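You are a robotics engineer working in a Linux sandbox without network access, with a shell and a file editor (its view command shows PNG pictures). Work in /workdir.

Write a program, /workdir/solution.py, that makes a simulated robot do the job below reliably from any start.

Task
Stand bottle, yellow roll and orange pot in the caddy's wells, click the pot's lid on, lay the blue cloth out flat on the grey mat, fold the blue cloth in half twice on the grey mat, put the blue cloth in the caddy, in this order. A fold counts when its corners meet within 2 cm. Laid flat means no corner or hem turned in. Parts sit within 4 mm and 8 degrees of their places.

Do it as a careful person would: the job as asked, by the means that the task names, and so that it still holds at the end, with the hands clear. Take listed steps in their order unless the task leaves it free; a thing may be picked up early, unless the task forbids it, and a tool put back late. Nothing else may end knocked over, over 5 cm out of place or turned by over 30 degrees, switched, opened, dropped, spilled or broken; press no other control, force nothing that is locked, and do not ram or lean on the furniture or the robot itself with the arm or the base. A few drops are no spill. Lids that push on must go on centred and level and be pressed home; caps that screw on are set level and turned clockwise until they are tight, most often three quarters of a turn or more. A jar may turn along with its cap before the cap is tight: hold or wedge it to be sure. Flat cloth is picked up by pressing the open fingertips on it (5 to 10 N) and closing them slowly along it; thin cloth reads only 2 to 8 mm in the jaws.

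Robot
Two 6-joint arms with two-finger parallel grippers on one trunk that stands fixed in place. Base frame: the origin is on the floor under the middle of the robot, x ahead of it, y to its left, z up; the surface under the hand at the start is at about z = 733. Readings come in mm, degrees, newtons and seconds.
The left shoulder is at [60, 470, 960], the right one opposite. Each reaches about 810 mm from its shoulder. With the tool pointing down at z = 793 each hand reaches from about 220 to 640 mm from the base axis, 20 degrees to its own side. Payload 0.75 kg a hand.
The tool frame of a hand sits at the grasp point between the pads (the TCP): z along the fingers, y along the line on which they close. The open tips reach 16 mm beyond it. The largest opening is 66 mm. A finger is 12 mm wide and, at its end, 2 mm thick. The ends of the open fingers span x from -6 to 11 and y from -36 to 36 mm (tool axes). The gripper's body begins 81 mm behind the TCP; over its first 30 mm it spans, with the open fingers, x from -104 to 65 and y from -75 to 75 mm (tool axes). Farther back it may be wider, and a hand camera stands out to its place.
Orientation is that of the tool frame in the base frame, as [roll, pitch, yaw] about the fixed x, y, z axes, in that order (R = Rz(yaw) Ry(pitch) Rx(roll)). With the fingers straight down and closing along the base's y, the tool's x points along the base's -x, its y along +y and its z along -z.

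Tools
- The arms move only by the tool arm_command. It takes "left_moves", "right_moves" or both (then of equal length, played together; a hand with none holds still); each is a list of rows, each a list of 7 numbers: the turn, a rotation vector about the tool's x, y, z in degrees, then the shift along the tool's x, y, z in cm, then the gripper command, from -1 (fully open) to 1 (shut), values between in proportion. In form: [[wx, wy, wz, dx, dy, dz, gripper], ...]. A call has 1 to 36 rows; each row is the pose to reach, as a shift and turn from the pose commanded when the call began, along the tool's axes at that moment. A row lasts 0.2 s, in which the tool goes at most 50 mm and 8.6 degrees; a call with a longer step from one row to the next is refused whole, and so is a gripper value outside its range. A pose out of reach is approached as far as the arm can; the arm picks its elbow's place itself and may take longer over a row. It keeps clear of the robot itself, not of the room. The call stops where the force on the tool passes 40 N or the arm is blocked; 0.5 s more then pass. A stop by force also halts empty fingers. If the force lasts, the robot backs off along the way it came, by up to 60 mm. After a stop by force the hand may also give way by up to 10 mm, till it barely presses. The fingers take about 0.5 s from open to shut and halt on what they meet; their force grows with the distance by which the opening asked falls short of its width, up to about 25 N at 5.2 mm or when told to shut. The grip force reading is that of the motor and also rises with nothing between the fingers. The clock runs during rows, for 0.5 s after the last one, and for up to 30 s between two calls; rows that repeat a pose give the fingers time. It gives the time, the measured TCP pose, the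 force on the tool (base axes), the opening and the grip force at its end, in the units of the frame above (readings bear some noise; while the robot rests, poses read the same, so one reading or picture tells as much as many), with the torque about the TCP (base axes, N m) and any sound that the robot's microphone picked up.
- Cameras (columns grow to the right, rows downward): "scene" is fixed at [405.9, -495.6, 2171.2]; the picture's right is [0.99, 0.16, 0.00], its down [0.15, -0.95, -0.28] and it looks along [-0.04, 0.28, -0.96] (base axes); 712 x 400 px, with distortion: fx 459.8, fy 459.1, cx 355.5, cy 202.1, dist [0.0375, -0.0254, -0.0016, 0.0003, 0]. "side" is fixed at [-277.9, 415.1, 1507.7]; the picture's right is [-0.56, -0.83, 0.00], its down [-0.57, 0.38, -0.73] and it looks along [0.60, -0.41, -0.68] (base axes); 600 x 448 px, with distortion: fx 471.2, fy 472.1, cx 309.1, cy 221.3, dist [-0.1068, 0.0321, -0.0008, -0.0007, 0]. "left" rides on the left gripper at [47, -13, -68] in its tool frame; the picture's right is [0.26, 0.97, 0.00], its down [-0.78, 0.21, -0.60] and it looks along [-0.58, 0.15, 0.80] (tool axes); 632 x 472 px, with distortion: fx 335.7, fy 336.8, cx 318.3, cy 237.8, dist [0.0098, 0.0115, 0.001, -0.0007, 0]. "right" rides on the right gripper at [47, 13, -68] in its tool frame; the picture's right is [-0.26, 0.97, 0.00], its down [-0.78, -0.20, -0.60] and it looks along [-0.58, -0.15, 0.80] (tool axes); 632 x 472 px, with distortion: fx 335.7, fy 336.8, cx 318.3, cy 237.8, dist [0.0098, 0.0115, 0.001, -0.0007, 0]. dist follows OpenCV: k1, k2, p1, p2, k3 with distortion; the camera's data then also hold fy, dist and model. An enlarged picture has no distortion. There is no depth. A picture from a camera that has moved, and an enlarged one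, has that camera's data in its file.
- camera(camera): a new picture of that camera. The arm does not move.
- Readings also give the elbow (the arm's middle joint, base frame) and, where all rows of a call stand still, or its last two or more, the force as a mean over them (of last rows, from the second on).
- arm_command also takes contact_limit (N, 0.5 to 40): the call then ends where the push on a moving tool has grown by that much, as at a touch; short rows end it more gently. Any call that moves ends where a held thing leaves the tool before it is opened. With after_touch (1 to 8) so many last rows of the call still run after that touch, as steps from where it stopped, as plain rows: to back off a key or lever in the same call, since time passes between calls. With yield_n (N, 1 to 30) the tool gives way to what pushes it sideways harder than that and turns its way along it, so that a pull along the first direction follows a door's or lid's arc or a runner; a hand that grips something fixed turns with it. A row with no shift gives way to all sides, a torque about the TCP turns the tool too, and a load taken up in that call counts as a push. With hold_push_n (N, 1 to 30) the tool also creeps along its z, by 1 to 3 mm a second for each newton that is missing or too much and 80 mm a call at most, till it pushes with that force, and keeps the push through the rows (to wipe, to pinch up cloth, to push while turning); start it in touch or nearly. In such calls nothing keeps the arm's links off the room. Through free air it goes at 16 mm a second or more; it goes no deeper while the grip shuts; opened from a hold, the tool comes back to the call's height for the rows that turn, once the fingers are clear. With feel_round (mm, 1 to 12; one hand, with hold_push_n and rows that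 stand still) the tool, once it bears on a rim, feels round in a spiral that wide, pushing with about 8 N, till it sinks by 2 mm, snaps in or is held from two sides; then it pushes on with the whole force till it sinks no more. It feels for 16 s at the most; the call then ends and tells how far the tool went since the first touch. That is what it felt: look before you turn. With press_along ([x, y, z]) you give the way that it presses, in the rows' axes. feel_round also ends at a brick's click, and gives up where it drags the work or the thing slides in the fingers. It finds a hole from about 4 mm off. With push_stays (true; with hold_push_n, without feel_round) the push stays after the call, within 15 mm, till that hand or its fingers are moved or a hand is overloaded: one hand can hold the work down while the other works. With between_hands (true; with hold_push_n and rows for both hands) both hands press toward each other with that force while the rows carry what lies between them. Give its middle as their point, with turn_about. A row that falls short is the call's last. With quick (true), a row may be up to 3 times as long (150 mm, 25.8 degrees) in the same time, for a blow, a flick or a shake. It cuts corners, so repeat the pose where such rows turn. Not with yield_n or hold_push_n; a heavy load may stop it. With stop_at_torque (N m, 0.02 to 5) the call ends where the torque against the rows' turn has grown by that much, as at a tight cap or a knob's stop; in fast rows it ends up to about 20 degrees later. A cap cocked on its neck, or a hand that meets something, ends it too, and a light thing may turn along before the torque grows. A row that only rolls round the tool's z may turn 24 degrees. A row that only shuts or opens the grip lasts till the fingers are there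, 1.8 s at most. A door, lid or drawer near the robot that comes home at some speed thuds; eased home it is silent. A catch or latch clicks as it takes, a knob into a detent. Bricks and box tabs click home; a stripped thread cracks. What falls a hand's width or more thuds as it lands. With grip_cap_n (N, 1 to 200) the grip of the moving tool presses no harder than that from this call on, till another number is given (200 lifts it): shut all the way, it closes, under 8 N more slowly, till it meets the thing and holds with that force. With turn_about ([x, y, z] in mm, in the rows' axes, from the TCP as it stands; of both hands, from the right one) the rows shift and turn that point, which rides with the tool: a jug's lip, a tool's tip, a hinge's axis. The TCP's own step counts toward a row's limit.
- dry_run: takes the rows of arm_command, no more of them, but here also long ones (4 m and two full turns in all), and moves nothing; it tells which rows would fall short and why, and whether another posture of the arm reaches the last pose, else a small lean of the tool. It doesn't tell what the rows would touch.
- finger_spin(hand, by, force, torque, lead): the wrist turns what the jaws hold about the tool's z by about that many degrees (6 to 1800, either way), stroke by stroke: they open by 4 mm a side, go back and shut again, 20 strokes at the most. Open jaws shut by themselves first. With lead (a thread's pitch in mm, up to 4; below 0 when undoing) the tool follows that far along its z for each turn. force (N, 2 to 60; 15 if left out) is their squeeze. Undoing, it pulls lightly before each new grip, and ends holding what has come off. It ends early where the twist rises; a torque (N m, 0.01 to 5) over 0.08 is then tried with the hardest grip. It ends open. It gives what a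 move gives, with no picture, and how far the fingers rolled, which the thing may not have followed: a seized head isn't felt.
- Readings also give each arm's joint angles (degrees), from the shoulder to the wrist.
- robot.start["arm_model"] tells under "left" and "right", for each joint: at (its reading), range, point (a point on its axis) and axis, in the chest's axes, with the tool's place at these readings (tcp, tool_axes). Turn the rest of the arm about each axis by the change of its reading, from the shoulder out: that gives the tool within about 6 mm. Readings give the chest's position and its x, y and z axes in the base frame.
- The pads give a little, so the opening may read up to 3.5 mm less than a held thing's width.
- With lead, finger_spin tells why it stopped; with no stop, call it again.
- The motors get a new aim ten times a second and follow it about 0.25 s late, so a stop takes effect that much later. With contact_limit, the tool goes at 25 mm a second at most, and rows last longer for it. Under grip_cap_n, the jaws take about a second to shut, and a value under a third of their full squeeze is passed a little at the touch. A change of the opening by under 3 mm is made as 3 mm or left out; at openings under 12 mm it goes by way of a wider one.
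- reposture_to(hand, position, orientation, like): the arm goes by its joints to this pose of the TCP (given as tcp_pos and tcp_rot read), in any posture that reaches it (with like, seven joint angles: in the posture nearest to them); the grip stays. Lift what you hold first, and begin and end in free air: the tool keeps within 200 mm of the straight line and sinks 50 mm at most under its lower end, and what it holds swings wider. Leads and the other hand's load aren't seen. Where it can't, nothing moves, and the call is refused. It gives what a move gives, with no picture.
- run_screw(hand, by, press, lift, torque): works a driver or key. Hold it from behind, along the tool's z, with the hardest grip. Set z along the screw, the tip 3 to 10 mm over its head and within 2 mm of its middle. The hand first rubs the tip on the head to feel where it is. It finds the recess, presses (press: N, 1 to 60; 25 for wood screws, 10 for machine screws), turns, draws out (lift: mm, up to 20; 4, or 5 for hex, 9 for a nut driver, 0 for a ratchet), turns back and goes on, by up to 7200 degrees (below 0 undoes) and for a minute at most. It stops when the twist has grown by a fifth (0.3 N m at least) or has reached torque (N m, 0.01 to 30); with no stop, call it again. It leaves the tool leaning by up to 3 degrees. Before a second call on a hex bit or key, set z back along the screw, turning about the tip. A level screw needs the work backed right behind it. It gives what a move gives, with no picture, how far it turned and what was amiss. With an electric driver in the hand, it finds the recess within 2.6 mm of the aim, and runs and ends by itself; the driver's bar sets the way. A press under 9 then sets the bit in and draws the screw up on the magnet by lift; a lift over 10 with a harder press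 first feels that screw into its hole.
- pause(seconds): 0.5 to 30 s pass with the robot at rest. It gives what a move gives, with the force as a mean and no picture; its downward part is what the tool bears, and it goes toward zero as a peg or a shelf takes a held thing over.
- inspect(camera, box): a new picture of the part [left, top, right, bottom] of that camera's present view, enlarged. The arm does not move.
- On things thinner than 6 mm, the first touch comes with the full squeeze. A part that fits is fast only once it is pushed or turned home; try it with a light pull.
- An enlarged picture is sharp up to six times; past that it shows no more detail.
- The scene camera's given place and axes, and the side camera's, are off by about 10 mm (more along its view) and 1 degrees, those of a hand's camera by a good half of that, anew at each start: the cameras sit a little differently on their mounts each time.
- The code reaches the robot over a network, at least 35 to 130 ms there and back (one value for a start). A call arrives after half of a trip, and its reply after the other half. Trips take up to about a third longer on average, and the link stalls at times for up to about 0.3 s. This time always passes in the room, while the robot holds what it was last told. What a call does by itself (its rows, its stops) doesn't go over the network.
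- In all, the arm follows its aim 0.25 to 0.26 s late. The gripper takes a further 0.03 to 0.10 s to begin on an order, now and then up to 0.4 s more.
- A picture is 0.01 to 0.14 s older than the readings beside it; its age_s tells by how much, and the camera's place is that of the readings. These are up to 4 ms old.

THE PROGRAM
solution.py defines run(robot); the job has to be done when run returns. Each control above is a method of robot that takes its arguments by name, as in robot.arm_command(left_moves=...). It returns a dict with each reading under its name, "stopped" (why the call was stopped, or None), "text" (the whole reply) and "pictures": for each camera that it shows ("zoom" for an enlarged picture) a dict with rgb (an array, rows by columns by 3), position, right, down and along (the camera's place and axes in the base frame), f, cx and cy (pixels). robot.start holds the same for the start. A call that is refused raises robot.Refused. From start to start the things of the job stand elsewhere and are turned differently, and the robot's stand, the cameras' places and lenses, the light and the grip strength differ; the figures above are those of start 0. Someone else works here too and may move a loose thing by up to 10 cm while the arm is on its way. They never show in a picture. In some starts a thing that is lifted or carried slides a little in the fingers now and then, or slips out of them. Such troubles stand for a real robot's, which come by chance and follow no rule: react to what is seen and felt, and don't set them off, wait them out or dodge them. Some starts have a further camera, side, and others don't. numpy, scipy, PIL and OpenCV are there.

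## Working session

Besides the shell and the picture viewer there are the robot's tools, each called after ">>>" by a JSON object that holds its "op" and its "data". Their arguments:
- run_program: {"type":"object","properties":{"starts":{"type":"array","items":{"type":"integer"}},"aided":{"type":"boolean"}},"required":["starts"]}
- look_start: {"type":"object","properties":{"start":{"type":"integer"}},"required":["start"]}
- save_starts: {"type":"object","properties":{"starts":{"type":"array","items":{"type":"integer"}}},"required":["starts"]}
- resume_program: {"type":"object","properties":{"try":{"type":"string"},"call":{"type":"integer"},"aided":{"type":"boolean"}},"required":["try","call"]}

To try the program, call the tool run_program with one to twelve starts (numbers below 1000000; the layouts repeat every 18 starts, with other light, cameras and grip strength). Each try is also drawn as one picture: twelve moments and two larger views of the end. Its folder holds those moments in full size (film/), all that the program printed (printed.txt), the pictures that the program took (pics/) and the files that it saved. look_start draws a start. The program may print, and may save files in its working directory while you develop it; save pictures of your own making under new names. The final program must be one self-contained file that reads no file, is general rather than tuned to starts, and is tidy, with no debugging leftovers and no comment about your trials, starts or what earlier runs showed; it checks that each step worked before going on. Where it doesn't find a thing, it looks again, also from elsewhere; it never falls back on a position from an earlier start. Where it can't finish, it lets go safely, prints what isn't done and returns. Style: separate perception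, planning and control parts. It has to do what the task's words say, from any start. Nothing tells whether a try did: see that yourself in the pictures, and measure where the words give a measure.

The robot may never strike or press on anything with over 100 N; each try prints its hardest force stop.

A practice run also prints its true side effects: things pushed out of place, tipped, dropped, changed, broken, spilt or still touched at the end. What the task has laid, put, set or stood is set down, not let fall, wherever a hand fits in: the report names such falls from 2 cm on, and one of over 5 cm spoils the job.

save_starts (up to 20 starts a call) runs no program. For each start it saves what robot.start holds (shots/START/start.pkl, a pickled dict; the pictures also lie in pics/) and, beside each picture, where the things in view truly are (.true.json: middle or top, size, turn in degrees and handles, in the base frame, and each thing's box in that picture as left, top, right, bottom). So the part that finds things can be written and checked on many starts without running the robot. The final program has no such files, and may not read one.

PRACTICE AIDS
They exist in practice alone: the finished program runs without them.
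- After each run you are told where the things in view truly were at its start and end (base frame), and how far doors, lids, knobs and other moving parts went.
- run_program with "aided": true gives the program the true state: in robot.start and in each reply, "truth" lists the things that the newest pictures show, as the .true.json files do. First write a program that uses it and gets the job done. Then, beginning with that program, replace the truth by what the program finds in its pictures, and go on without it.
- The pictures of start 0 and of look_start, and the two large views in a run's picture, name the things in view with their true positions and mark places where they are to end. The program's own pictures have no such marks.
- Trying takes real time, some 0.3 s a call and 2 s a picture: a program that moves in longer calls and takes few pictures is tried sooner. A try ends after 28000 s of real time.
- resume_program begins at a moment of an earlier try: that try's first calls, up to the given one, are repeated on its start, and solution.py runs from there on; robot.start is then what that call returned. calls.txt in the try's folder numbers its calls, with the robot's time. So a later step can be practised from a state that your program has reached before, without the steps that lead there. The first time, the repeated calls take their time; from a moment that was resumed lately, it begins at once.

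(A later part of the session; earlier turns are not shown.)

View /workdir/pics/m.png

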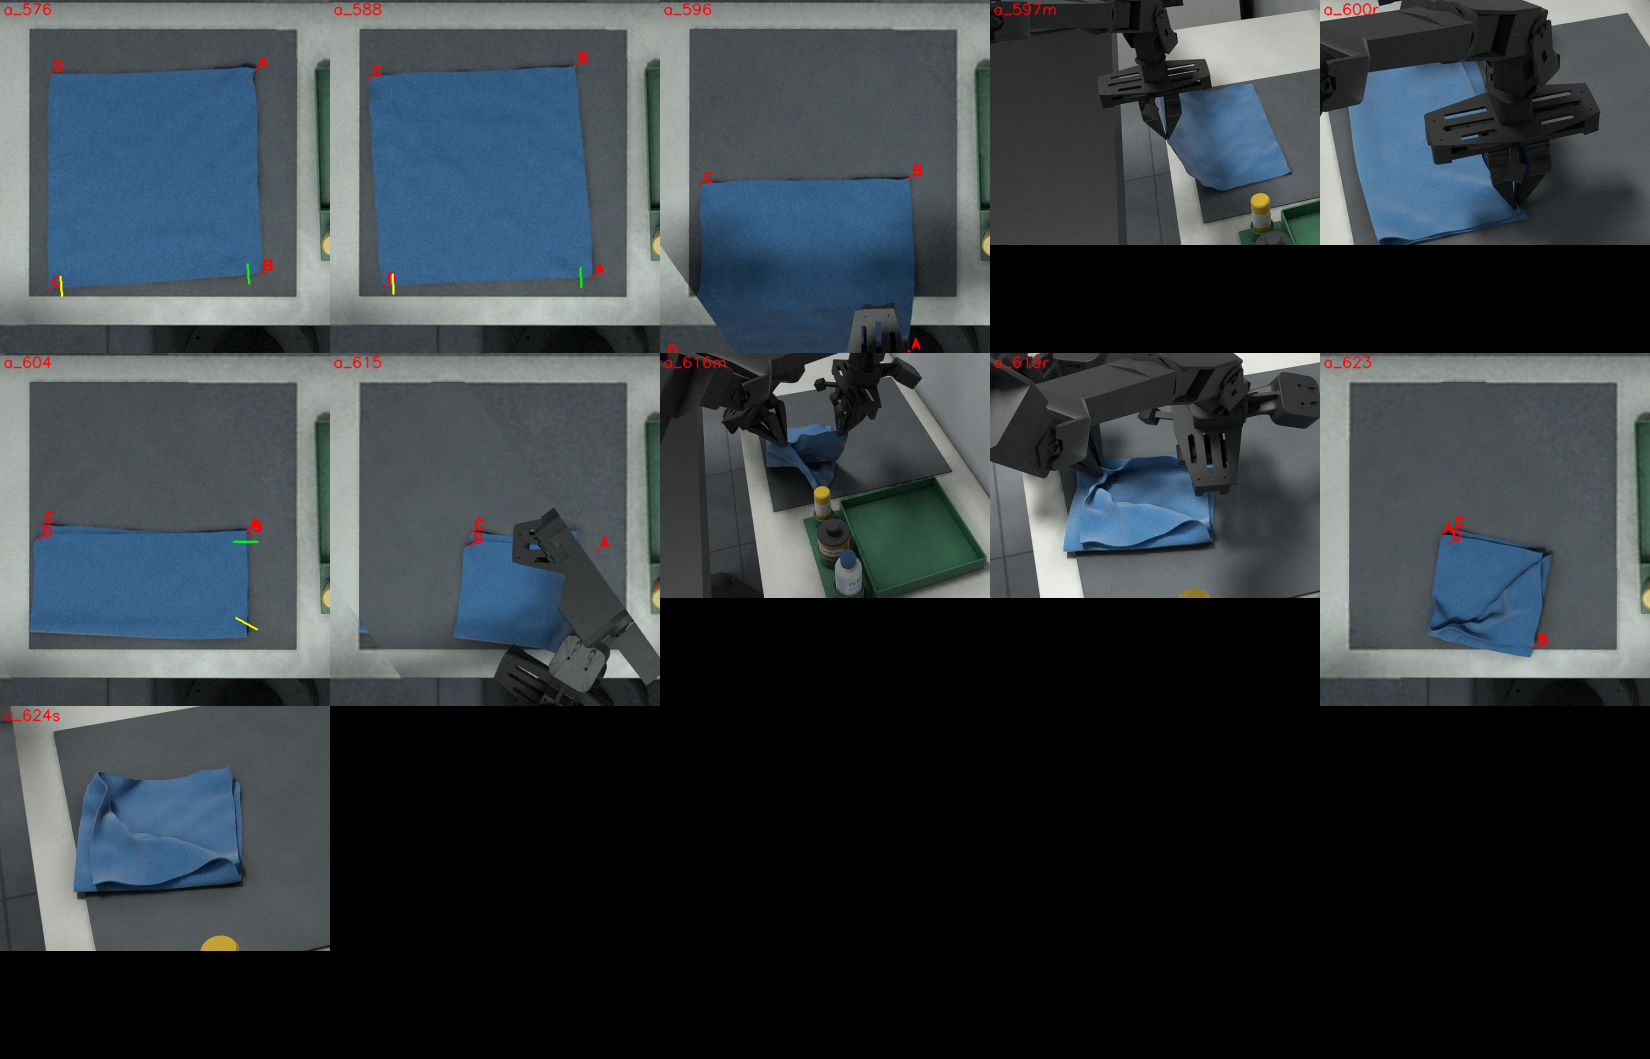

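```bash
cd /workdir && ls && wc -l src/* && cat build.py
```

```text
build.py
cl.sh
dev
last.sh
m2.sh
montage.py
pics
runs
shots
solution.py
src
src_bak1
src_bak2
start0
    31 src/00_head.py
   206 src/10_geometry.py
   176 src/20_views.py
    49 src/22_colour.py
   170 src/25_calibration.py
   236 src/27_parts.py
   127 src/30_cloth_sight.py
   193 src/40_planning.py
   384 src/45_cloth_planning.py
   206 src/50_control.py
    62 src/60_setup.py
   323 src/70_parts.py
   138 src/80_cloth.py
  2301 total
import glob,sys
src=''.join(open(f).read() for f in sorted(glob.glob('/workdir/src/*.py')))
open('/workdir/dev/sol.py','w').write(src)
if len(sys.argv)>1:
    src+=open('/workdir/dev/hooks.py').read()+open(sys.argv[1]).read()
open('/workdir/solution.py','w').write(src.rstrip()+'\n')
```

```bash
cd /workdir && cat src/45_cloth_planning.py
```

```text
# =============================================================================
# Planning: holds on the cloth
# =============================================================================

HALF_SIDE = CLOTH_SIDE / 2
LAYER = 1.45
HEM_DEPTH = 14.0
CORNER_INSET = 17.0
SWEEP = 20.0
NO_PLAN = (np.inf, None)


def cheapest(plans):
    """Of (cost, plan) pairs, the one that costs least."""
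    return min(plans, key=lambda plan: plan[0], default=NO_PLAN)


def by_cost(plans):
    return sorted(plans, key=lambda plan: plan[0])


def tips_pose(tips, yaw, lean):
    pose = hand_pose(tips, yaw, lean)
    return shifted(pose, -pose[:3, :3] @ TIPS)


def holding_pose(arm, tips, yaw, lean, obstacles):
    """The hand with its tips at the point, leaning out as far as the arm's length and the wall ask."""
    outward = heading(arm.kinematics.azimuth(tips))
    for more in range(0, 91, 2):
        pose = tips_pose(tips, yaw, lean + more * outward)
        if arm.kinematics.reaches(pose, 14) and obstacles.wall_clearance(apply(pose, HAND_BODY)) > 10:
            return pose
    return within_reach(arm, tips_pose(tips, yaw, lean + 60 * outward))


class Jaws:
    """How open fingertips stand on the cloth, closing along the given way.

    At a hem of so many layers, the inner finger pins the cloth at the anchor, while the outer one,
    rolled down to the mat, closes on it from outside. On the cloth's face both close on the anchor.
    """

    def __init__(self, anchor, way, opening, layers=0, depth=0.0):
        self.anchor, self.way, self.opening, self.layers, self.depth = anchor, way, opening, layers, depth

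    @property
    def edge(self):
        """The point of the cloth's edge that the jaws take."""
        return self.anchor - self.depth * self.way

    def middle(self, opening):
        return self.anchor - (self.layers > 0) * self.way * opening / 2

    def roll(self, opening):
        return min(13.0, math.degrees(math.atan2(LAYER * self.layers, opening + 2)))

    def wider(self):
        deeper = 2.0 * (self.layers > 0)
        return Jaws(self.anchor + deeper * self.way, self.way, self.opening + 4, self.layers, self.depth + deeper)


class Pinch:
    """One hand's way of putting the jaws on the cloth."""

    def __init__(self, arm, jaws, yaw, lean):
        self.arm, self.jaws, self.yaw, self.lean = arm, jaws, yaw, lean

    def pose(self, z=CLOTH_Z, opening=None):
        jaws = self.jaws
        opening = jaws.opening if opening is None else opening
        return tips_pose(at_height(jaws.middle(opening), z), self.yaw,
                         self.lean * heading(self.yaw) + jaws.roll(opening) * jaws.way)

    def is_possible(self, obstacles):
        poses = (self.pose(CLOTH_Z - 10), self.pose(CLOTH_Z - 10, 0), self.pose(CLOTH_Z + 40))
        return (all(self.arm.kinematics.reaches(pose, 10) for pose in poses)
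                and all(obstacles.hand_clearance(self.pose(CLOTH_Z, width), width + 10) > 5 for width in (self.jaws.opening, 0))
                and trunk_clearance(poses[0]) > 0)


def hem_jaws(cloth, point, along, layers=1, depth=HEM_DEPTH):
    """Ways to set the jaws across the hem at the point, each with its cost."""
    inward = left_of(along) * np.sign(left_of(along) @ (cloth.centre - point))
    ways = [(turn, heading(bearing(inward) + turn)) for turn in (0, 15, -15, 30, -30)]
    return [(0.8 * abs(turn), Jaws(cloth.entry(point, way, depth), way, depth + 13, layers, depth)) for turn, way in ways]


def spot_jaws(spot):
    return [(0.0, Jaws(spot, heading(way), 34.0)) for way in range(0, 180, 20)]


def plan_pinches(arm, jaws_plans, facing, obstacles, most=40):
    """The cheapest pinches that the arm can make with such jaws, upright and facing that way if it may be."""
    plans = [(cost + 0.2 * abs(lean) + 0.012 * lean ** 2 + 0.15 * abs(wrap(yaw - facing)), Pinch(arm, jaws, yaw, lean))
             for cost, jaws in jaws_plans for yaw in (bearing(jaws.way) + 90, bearing(jaws.way) - 90)
             for lean in range(-36, 41, 4)]
    return list(itertools.islice((plan for plan in by_cost(plans) if plan[1].is_possible(obstacles)), most))


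def plan_pair(lefts, rights, serves=lambda pinches: True):
    """The cost and the pinches of the cheapest pair that leaves room between the hands and serves its purpose."""
    pairs = by_cost((left[0] + right[0], (left[1], right[1])) for left in lefts for right in rights)
    roomy = (pair for pair in pairs if room_between([pinch.pose() for pinch in pair[1]]) > 12)
    return next((pair for pair in itertools.islice(roomy, 25) if serves(pair[1])), NO_PLAN)


class Bar:
    """The edge by which one hand or both carry the cloth. Its way is square to it, with the left hand on its left."""

    CHANGES = range(-16, 29, 4)

    def __init__(self, pinches, obstacles, way=None):
        self.pinches, self.obstacles = pinches, obstacles
        self.arms = [pinch.arm for pinch in pinches]
        first, last = pinches[0].jaws.anchor, pinches[-1].jaws.anchor
        self.middle, self.length = (first + last) / 2, norm(last - first)
        self.way = bearing(last - first) + 90 if way is None else way
        self.room = np.inf

    def _hand(self, pinch, middle, z, way, change):
        """A hand's pose, leaning in by so much more than it did when it pinched, and how far it clears the table's things."""
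        inward, turn = pinch.arm.side * heading(way - 90), wrap(pinch.yaw - self.way)
        lean = (pinch.jaws.layers > 0) * pinch.lean * heading(way + turn) + change * inward
        pose = holding_pose(pinch.arm, at_height(middle - self.length / 2 * inward, z), way + turn, lean, self.obstacles)
        return pose, self.obstacles.hand_clearance(pose, 30)

    def poses(self, middle, z, way, beyond=0.0):
        """The hands' poses, in a posture that also serves so far on along the way; the least room is noted."""
        shift, hands, best = beyond * heading(way), {}, (-np.inf, None)
        for changes in sorted(itertools.product(self.CHANGES, repeat=len(self.arms)), key=lambda c: np.dot(c, c)):
            for key in set(zip(self.pinches, changes)) - set(hands):
                hands[key] = self._hand(key[0], middle + shift, z, way, key[1])
            poses, rooms = zip(*(hands[key] for key in zip(self.pinches, changes)))
            if min(rooms) > best[0]:
                best = max(best, (min(*rooms, room_between(poses) - 4), poses), key=lambda plan: plan[0])
            if best[0] > 8:
                break
        self.room = min(self.room, best[0])
        return {arm: shifted(pose, -at_height(shift, 0)) for arm, pose in zip(self.arms, best[1])}


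def raised(stop, shift):
    return {arm: shifted(pose, shift) for arm, pose in stop.items()}


# =============================================================================
# Planning: spreading the cloth
# =============================================================================

def flat_place(mat):
    """Where the middle of the spread cloth is to lie: within reach, clear of the wall, a side near both arms."""
    return mat.point(np.clip(445 - mat.centre[0], -22, 12), 22 if mat.centre[1] > 0 else -8)


def is_flat(quad, leeway):
    """Whether the outline is the whole cloth's; a leeway of 1 lets slight wrinkles pass."""
    return (quad.lengths.min() > CLOTH_SIDE - 7 - 5 * leeway and quad.skew < 4.5 + 4 * leeway
            and quad.blunt.max() < 6 + 2 * leeway and quad.waviness < 6 + 2 * leeway and quad.cloth.spread > 0.95)


def is_on_mat(cloth, mat):
    return np.abs(mat.local(cloth.outline)).max() < MAT_SIDE / 2


class Lay:
    """One turn at spreading: the cloth is pinched, hung up and laid down along a way, its lower edge trailing."""

    def __init__(self, kind, end, way, drop, drag, longest=0.0, backwards=False):
        self.kind, self.end, self.way, self.drop, self.drag, self.longest = kind, end, way, drop, drag, longest
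        self.along = heading(way + 180 * backwards)
        self.start, self.top = end - (drop + drag) * self.along, MAT_Z + drop + 25
        self.pinches = None

    def by(self, pinches):
        self.pinches = pinches
        return self if pinches else None

    def landing(self, bar):
        return bar.poses(self.end, MAT_Z + 6, self.way, SWEEP * (self.along @ heading(self.way)))

    def stops(self, bar):
        touching, last = self.start + (self.drag + 20) * self.along, self.landing(bar)
        stops = [(self.start, self.top), (self.start, self.top - 15), (touching, self.top - 45),
                 ((touching + self.end) / 2 - 5 * self.along, MAT_Z + self.drop / 2 - 6)]
        return [bar.poses(xy, z, self.way) for xy, z in stops] + [raised(last, at_height(-14 * self.along, 6)), last]

    def is_possible(self, pinches, obstacles):
        bar = Bar(pinches, obstacles)
        bar.length = max(bar.length, self.longest - 40)
        self.landing(bar)
        return bar.room > 3


class SpreadPlanner:
    """Chooses the next turn from the cloth's outline.

    Trailed by any point, a cloth ends in a true corner; trailed by that, it shows a diagonal.
    Laid by the diagonal it is a triangle, whose sides are hems. Laid by a hem it is spread.
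    """

    def __init__(self, arms, mat):
        self.arms, self.mat = arms, mat
        self.last, self.best, self.stalled, self.misses = None, 0.0, 0, 0

    def plan(self, cloth, obstacles):
        self.cloth, self.obstacles = cloth, obstacles
        if self.last == "side" and not self.misses:
            self.stalled = 0 if cloth.spread > self.best + 0.03 else self.stalled + (1 if cloth.spread > 0.85 else 3)
        self.best = max(self.best, cloth.spread)
        choices = []
        if self.stalled < 6 and self.misses < 3:
            if cloth.spread > 0.62:
                choices.append(self._by_side)
            if self.last == "diagonal":
                choices.append(self._by_apex)
            else:
                choices.append(self._by_diagonal)
        for choice in choices + [self._by_tip]:
            lay = choice()
            if lay:
                return lay
        raise Failure("the cloth lies out of both hands' reach")

    def note(self, lay, held):
        self.misses = 0 if held else self.misses + 1
        if held:
            self.last = lay.kind
            if lay.kind != "side":
                self.best, self.stalled = 0.0, 0

    def _flat_lay(self, depth, longest, backwards=False):
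        end = flat_place(self.mat) + (HALF_SIDE - depth) * heading(self.mat.yaw + 180 * backwards)
        return Lay("side", end, self.mat.yaw, CLOTH_SIDE - depth, 45, longest, backwards)

    def _pair(self, lay, ends, jaws_at):
        """The cost and the pinches for the lay, on two ends of a line; jaws_at takes an end and the way to the other."""
        left, right = sorted(ends, key=lambda end: -end[1])
        return plan_pair(*(plan_pinches(arm, jaws_at(end, unit(other - end)), bearing(other - end), self.obstacles)
                           for arm, end, other in zip(self.arms, (left, right), (right, left))),
                         lambda pinches: lay.is_possible(pinches, self.obstacles))

    def _by_side(self):
        """By the straight side that looks most like a whole hem."""
        cloth, sides, best = self.cloth, [], NO_PLAN
        for first, last in itertools.permutations(cloth.corners(150), 2):
            length, along = norm(last.point - first.point), unit(last.point - first.point)
            crooked = np.abs((cloth.between(first, last) - first.point) @ left_of(along)).max()
            if 225 < length < CLOTH_SIDE + 20 and crooked < 30:
                doubt = sum(0.3 * max(abs(corner.angle - 90) - 15, 0) for corner in (first, last))
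                doubt += 0.3 * abs(CLOTH_SIDE - length) + 0.7 * crooked + 0.25 * abs(wrap(bearing(along) + 90))
                sides.append((doubt, (first.point, last.point)))
        for doubt, ends in by_cost(sides):
            if doubt < best[0]:
                whole = norm(ends[0] - ends[1]) > CLOTH_SIDE - 14
                lay = self._flat_lay(HEM_DEPTH, 0.0 if whole else CLOTH_SIDE - 2 * CORNER_INSET + 8, self.stalled % 2 == 0)
                cost, pinches = self._pair(lay, ends, lambda end, along: hem_jaws(cloth, end + CORNER_INSET * along, along))
                best = cheapest([best, (cost + doubt, lay.by(pinches))])
        return best[1]

    def _by_apex(self):
        """By one end of the triangle and the upper layer at its apex."""
        cloth, ends = self.cloth, self.cloth.ends()
        heights = np.abs((cloth.outline - ends[0].point) @ left_of(unit(ends[1].point - ends[0].point)))
        apex = cloth.outline[heights > heights.max() - 12].mean(0)
        spot = apex + (36 + 6 * self.misses) * unit(cloth.centre - apex)
        lay = self._flat_lay(23, CLOTH_SIDE + 7)
        return lay.by(cheapest(self._pair(lay, (end.point + 22 * end.inward, spot), lambda end, _: spot_jaws(end))
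                               for end in ends)[1])

    def _by_diagonal(self):
        ends = self.cloth.ends()
        if norm(ends[0].point - ends[1].point) < 350:
            return None
        lay = Lay("diagonal", np.array([500.0, self.mat.centre[1] + 70]), 0.0, 200, 45, 375)
        spots = [end.point + (22 + 5 * self.misses) * end.inward for end in ends]
        return lay.by(self._pair(lay, spots, lambda end, _: spot_jaws(end))[1])

    def _by_tip(self):
        """By the sharpest tip on the right; the right hand only brings the cloth into the left one's reach."""
        cloth = self.cloth
        tips = cloth.corners() + [cloth.corner_at(index) for index in range(0, len(cloth.outline), 80)]
        tips.sort(key=lambda tip: tip.angle + 0.4 * tip.point[1])
        for arm in self.arms:
            plans = (plan_pinches(arm, spot_jaws(tip.point + (22 + 4 * self.misses) * tip.inward), bearing(tip.inward),
                                  self.obstacles, 1) for tip in tips)
            pinches = [plan[0][1] for plan in itertools.islice(filter(None, plans), 1 + self.misses // 2)]
            if pinches and arm.side > 0:
                return Lay("tip", np.array([400.0, min(self.mat.centre[1] + 370, 360)]), 90.0, 380, 15).by(pinches[-1:])
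            if pinches:
                return Lay("tip", np.array([400.0, self.mat.centre[1] + 60]), 90.0, 200, 0).by(pinches[-1:])
        return None


# =============================================================================
# Planning: folding the cloth
# =============================================================================

class Fold:
    """Both hands take a side by its ends, draw the cloth in, and turn that side over on to the opposite one.

    Layers that have met don't slide on each other, so the arch's shape decides where the crease comes to lie.
    """

    # Stops of the arch: how far before the target side the tips are, and how high.
    ARCHES = {1: ((132, 114), (90, 96), (53, 63), (28, 32), (13, 8)),
              2: ((134, 114), (92, 96), (56, 63), (33, 34), (19, 11))}
    DRAWN = (208, 140)

    def __init__(self, quad, k, layers, shift):
        self.quad, self.layers = quad, layers
        self.source, self.target = np.array(quad.side(k)), np.array(quad.side(k + 2)[::-1])
        self.across = unit(self.target.mean(0) - self.source.mean(0))
        self.target = self.target + shift(self)
        self.cost, self.pinches = NO_PLAN

    def plan(self, arms, obstacles):
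        along = unit(self.source[1] - self.source[0])
        choices = []
        for arm, corner, inward in zip(arms, self.source, (along, -along)):
            jaws = hem_jaws(self.quad.cloth, corner + CORNER_INSET * inward, inward, self.layers, HEM_DEPTH + 6 * (self.layers - 1))
            choices.append(plan_pinches(arm, jaws, bearing(inward) if self.layers == 1 else 0.0, obstacles))
        self.cost, self.pinches = plan_pair(*choices, lambda pinches: self._is_possible(Bar(pinches, obstacles)))
        return self

    def _is_possible(self, bar):
        self.drawing_stops(bar), self.arch_stops(bar)
        return bar.room > 3

    @property
    def way(self):
        return bearing(self.target[1] - self.target[0]) + 90

    def _over_target(self, bar):
        """Where the bar's middle belongs on the target side.

        The upper layer of the first fold stays a little inside at the end by which the second one takes both layers.
        In the second fold, the cloth's own corners at the far end are the ones to meet.
        """
        along, onto = unit(self.source[1] - self.source[0]), unit(self.target[1] - self.target[0])
        end = int(self.source[0][0] < self.source[1][0]) if self.layers == 2 else int(self.source.mean(0)[1] > 18)
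        inside = 3.0 * (self.layers == 1) * (1 - 2 * end)
        edge = np.mean([pinch.jaws.edge for pinch in bar.pinches], 0)
        return self.target[end] + ((edge - self.source[end]) @ along + inside) * onto

    def drawing_stops(self, bar):
        back, height = self.DRAWN
        return [bar.poses(bar.middle, MAT_Z + 70, bar.way),
                bar.poses(self._over_target(bar) - back * self.across, MAT_Z + height, bar.way)]

    def arch_stops(self, bar):
        end, arch = self._over_target(bar), self.ARCHES[self.layers]
        return [bar.poses(end - back * heading(self.way), MAT_Z + height, self.way, SWEEP * (height == arch[-1][1]))
                for back, height in arch]

    def aim_again(self, cloth):
        """Take the target side from the outline of what still lies on the mat, where that shows it whole."""
        along = unit(self.target[1] - self.target[0])
        side = cloth.line_near(self.target[0] + 25 * along, self.target[1] - 25 * along, 45)
        corners = []
        for point in self.target:
            point = crossing(side, (point, self.across))
            corners.append(crossing(side, cloth.line_near(point - 15 * self.across, point - 55 * self.across, 35)))
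        seen = (abs(norm(corners[1] - corners[0]) - norm(self.target[1] - self.target[0])) < 20
                and all(abs(cloth.depth(corner)) < 12 for corner in corners))
        if seen:
            self.target = np.array(corners)
        return seen


def plan_first_fold(arms, quad, mat, obstacles):
    """The near hem goes on the far one, with the cloth drawn in till that is within easy reach."""
    goal = max(mat.centre[0] - 160, 305) + HALF_SIDE
    fold = Fold(quad, 3, 1, lambda fold: fold.across * (goal - fold.target[:, 0].mean())).plan(arms, obstacles)
    return fold if fold.pinches else None


def plan_second_fold(arms, quad, obstacles):
    """One short side goes on the other, with the cloth drawn in till that lies before the robot's middle."""
    def shift(fold):
        return -fold.across * np.clip(fold.target[:, 1].mean() * np.sign(fold.across[1]) - 55, 0, HALF_SIDE - 10)

    folds = (Fold(quad, k, 2, shift).plan(arms, obstacles) for k in sorted((0, 2), key=lambda k: abs(np.mean(quad.side(k), 0)[1])))
    return next((fold for fold in folds if fold.pinches), None)
```

```bash
cd /workdir && cat src/80_cloth.py
```

```text
# =============================================================================
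# Control: holding the cloth
# =============================================================================

class ClothHands:
    """Pinching, carrying, stretching and letting go of the cloth."""

    PRESS = 8.0
    TWO_LAYERS = 2.2

    def __init__(self, rig):
        self.rig = rig

    @staticmethod
    def holds(arm):
        return arm.aim_opening < 1 and arm.opening > 0.8

    def _pinch(self, pinches, travel_height):
        rig = self.rig
        rig.travel({p.arm: p.pose(CLOTH_Z + 40) for p in pinches}, height=travel_height, opening=pinches[0].jaws.opening)
        rig.settle({p.arm: p.pose(CLOTH_Z + 16) for p in pinches}, 1.5)
        rig.move({p.arm: p.pose(CLOTH_Z + 5) for p in pinches}, speed=40, pressing=True)
        rig.play({p.arm: [(p.arm.aim, p.jaws.opening)] * 8 for p in pinches}, hold_push_n=self.PRESS)
        for rows in (9, 4, 4):
            tracks = {p.arm: [(p.pose(opening=width) @ inverse(p.pose(opening=p.arm.opening)) @ p.arm.aim, width)
                              for width in np.linspace(p.arm.opening, 0, rows + 1)[1:]] for p in pinches}
            if rig.play(tracks, hold_push_n=self.PRESS):
                break
        rig.move({p.arm: p.pose(CLOTH_Z + 18, 0) for p in pinches}, speed=60, opening=0, rest=1)

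    def pinch(self, pinches, attempts=3):
        """Take hold with each hand; where one of them can't, all let go."""
        for attempt in range(attempts):
            self._pinch([p for p in pinches if not self.holds(p.arm)], 0.0 if attempt else 880.0)
            if all(self.holds(p.arm) for p in pinches):
                return True
            for p in pinches:
                p.jaws = p.jaws if self.holds(p.arm) else p.jaws.wider()
        for p in pinches:
            if self.holds(p.arm):
                self.put_back(p)
        return False

    def put_back(self, pinch, further=0.0):
        self.rig.go(pinch.arm, shifted(pinch.pose(CLOTH_Z + 4, 0), at_height(further * pinch.jaws.way, 0)),
                    speed=60, pressing=True)
        self.release([pinch.arm], -pinch.jaws.way)

    def carry(self, stops, speed=150.0, **options):
        """Go through stops that give a pose for each arm; whether the hands still hold the cloth."""
        arms = list(stops[0])
        if not self.rig.move({arm: [stop[arm] for stop in stops] for arm in arms}, speed=speed, rest=1, **options):
            self.rig.move(stops[-1], speed=speed, rest=1, **options)
        return all(map(self.holds, arms))

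    def stretch(self, bar, middle, z, way, longest):
        """Draw the hands apart till the cloth holds them back, and leave the bar just that long."""
        rig, step, reached = self.rig, 7.0, None
        while bar.length < longest and all(map(self.holds, bar.arms)):
            bar.length += step
            rig.move(bar.poses(middle, z, way), speed=60, rest=1, pressing=True)
            before, reached = reached, norm(rig.left.tips - rig.right.tips)
            if before is not None and reached - before < 0.45 * step:
                bar.length = reached - 1.0
                break

    def release(self, arms, along):
        """Open so that the held hem falls on along the way, then lift the fingers off."""
        steps = ((2, 0, 8), (5, 0, 16), (10, 0, 30), (10, 0, 30), (16, 3, 30), (SWEEP, 14, 30), (SWEEP, 45, 40))
        self.rig.play({arm: [(within_reach(arm, shifted(arm.aim, at_height(out * along, up))), width)
                             for out, up, width in steps] for arm in arms}, pressing=True)

    def lay(self, lay, obstacles):
        """Pinch the cloth, hang it up and lay it down; False if it couldn't be pinched."""
        if not self.pinch(lay.pinches, 2 if len(lay.pinches) == 2 else 1):
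            return False
        bar = Bar(lay.pinches, obstacles, None if len(lay.pinches) == 2 else lay.pinches[0].yaw + 150)
        half_turned = bar.way + wrap(lay.way - bar.way) / 2
        self.carry([bar.poses(bar.middle, 880, bar.way), bar.poses((bar.middle + lay.start) / 2, lay.top, half_turned),
                    bar.poses(lay.start, lay.top, lay.way)], speed=200)
        self.stretch(bar, lay.start, lay.top, lay.way, lay.longest)
        self.carry(lay.stops(bar), pressing=True)
        self.release(bar.arms, lay.along)
        return True


# =============================================================================
# Control: spreading, folding and stowing the cloth
# =============================================================================

class ClothWork:
    def __init__(self, rig, table):
        self.rig, self.table, self.mat, self.hands = rig, table, table.mat, ClothHands(rig)

    def look(self):
        """With the arms out of the way, find the cloth and the caddy."""
        rig, mat = self.rig, self.mat
        park(rig)
        self.table.cloth_posts = []
        low, high = np.array([205, mat.centre[1] - 330]), mat.centre + (MAT_SIDE / 2 + WALL_BEYOND_MAT, 480)
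        for camera in rig.fixed_views:
            cloth = find_cloth(self.table.zone_view((low, high), camera), low, high)
            if cloth:
                return self._sight(cloth.outline.min(0) - 30, cloth.outline.max(0) + 30, camera) or cloth
        raise Failure("the cloth was not found")

    def _sight(self, low, high, camera="scene"):
        view = self.rig.close_up(box_points((low[0], high[0]), (low[1], high[1]), (CLOTH_Z, CLOTH_Z), 1000), camera)
        return find_cloth(view, low, high)

    def spread(self, turns=30):
        planner = SpreadPlanner(self.rig.arms, self.mat)
        nearly = 0
        for _ in range(turns):
            cloth = self.look()
            if cloth.spread > 0.93:
                if is_flat(Quad(cloth), min(nearly / 3, 1.0)) and is_on_mat(cloth, self.mat):
                    return Quad(cloth)
                nearly += 1
            obstacles = self.table.obstacles()
            lay = planner.plan(cloth, obstacles)
            planner.note(lay, self.hands.lay(lay, obstacles))
        raise Failure("the cloth could not be laid flat")

    def fold(self, fold):
        hands = self.hands
        if not hands.pinch(fold.pinches):
            return
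        bar = Bar(fold.pinches, self.table.obstacles())
        hands.carry(fold.drawing_stops(bar), speed=90)
        around = np.concatenate([fold.target + 50 * fold.across, fold.target - 75 * fold.across])
        cloth = self._sight(around.min(0) - 35, around.max(0) + 35)
        if cloth:
            fold.aim_again(cloth)
        hands.carry(fold.arch_stops(bar), speed=100, pressing=True)
        hands.release(bar.arms, heading(fold.way))
```

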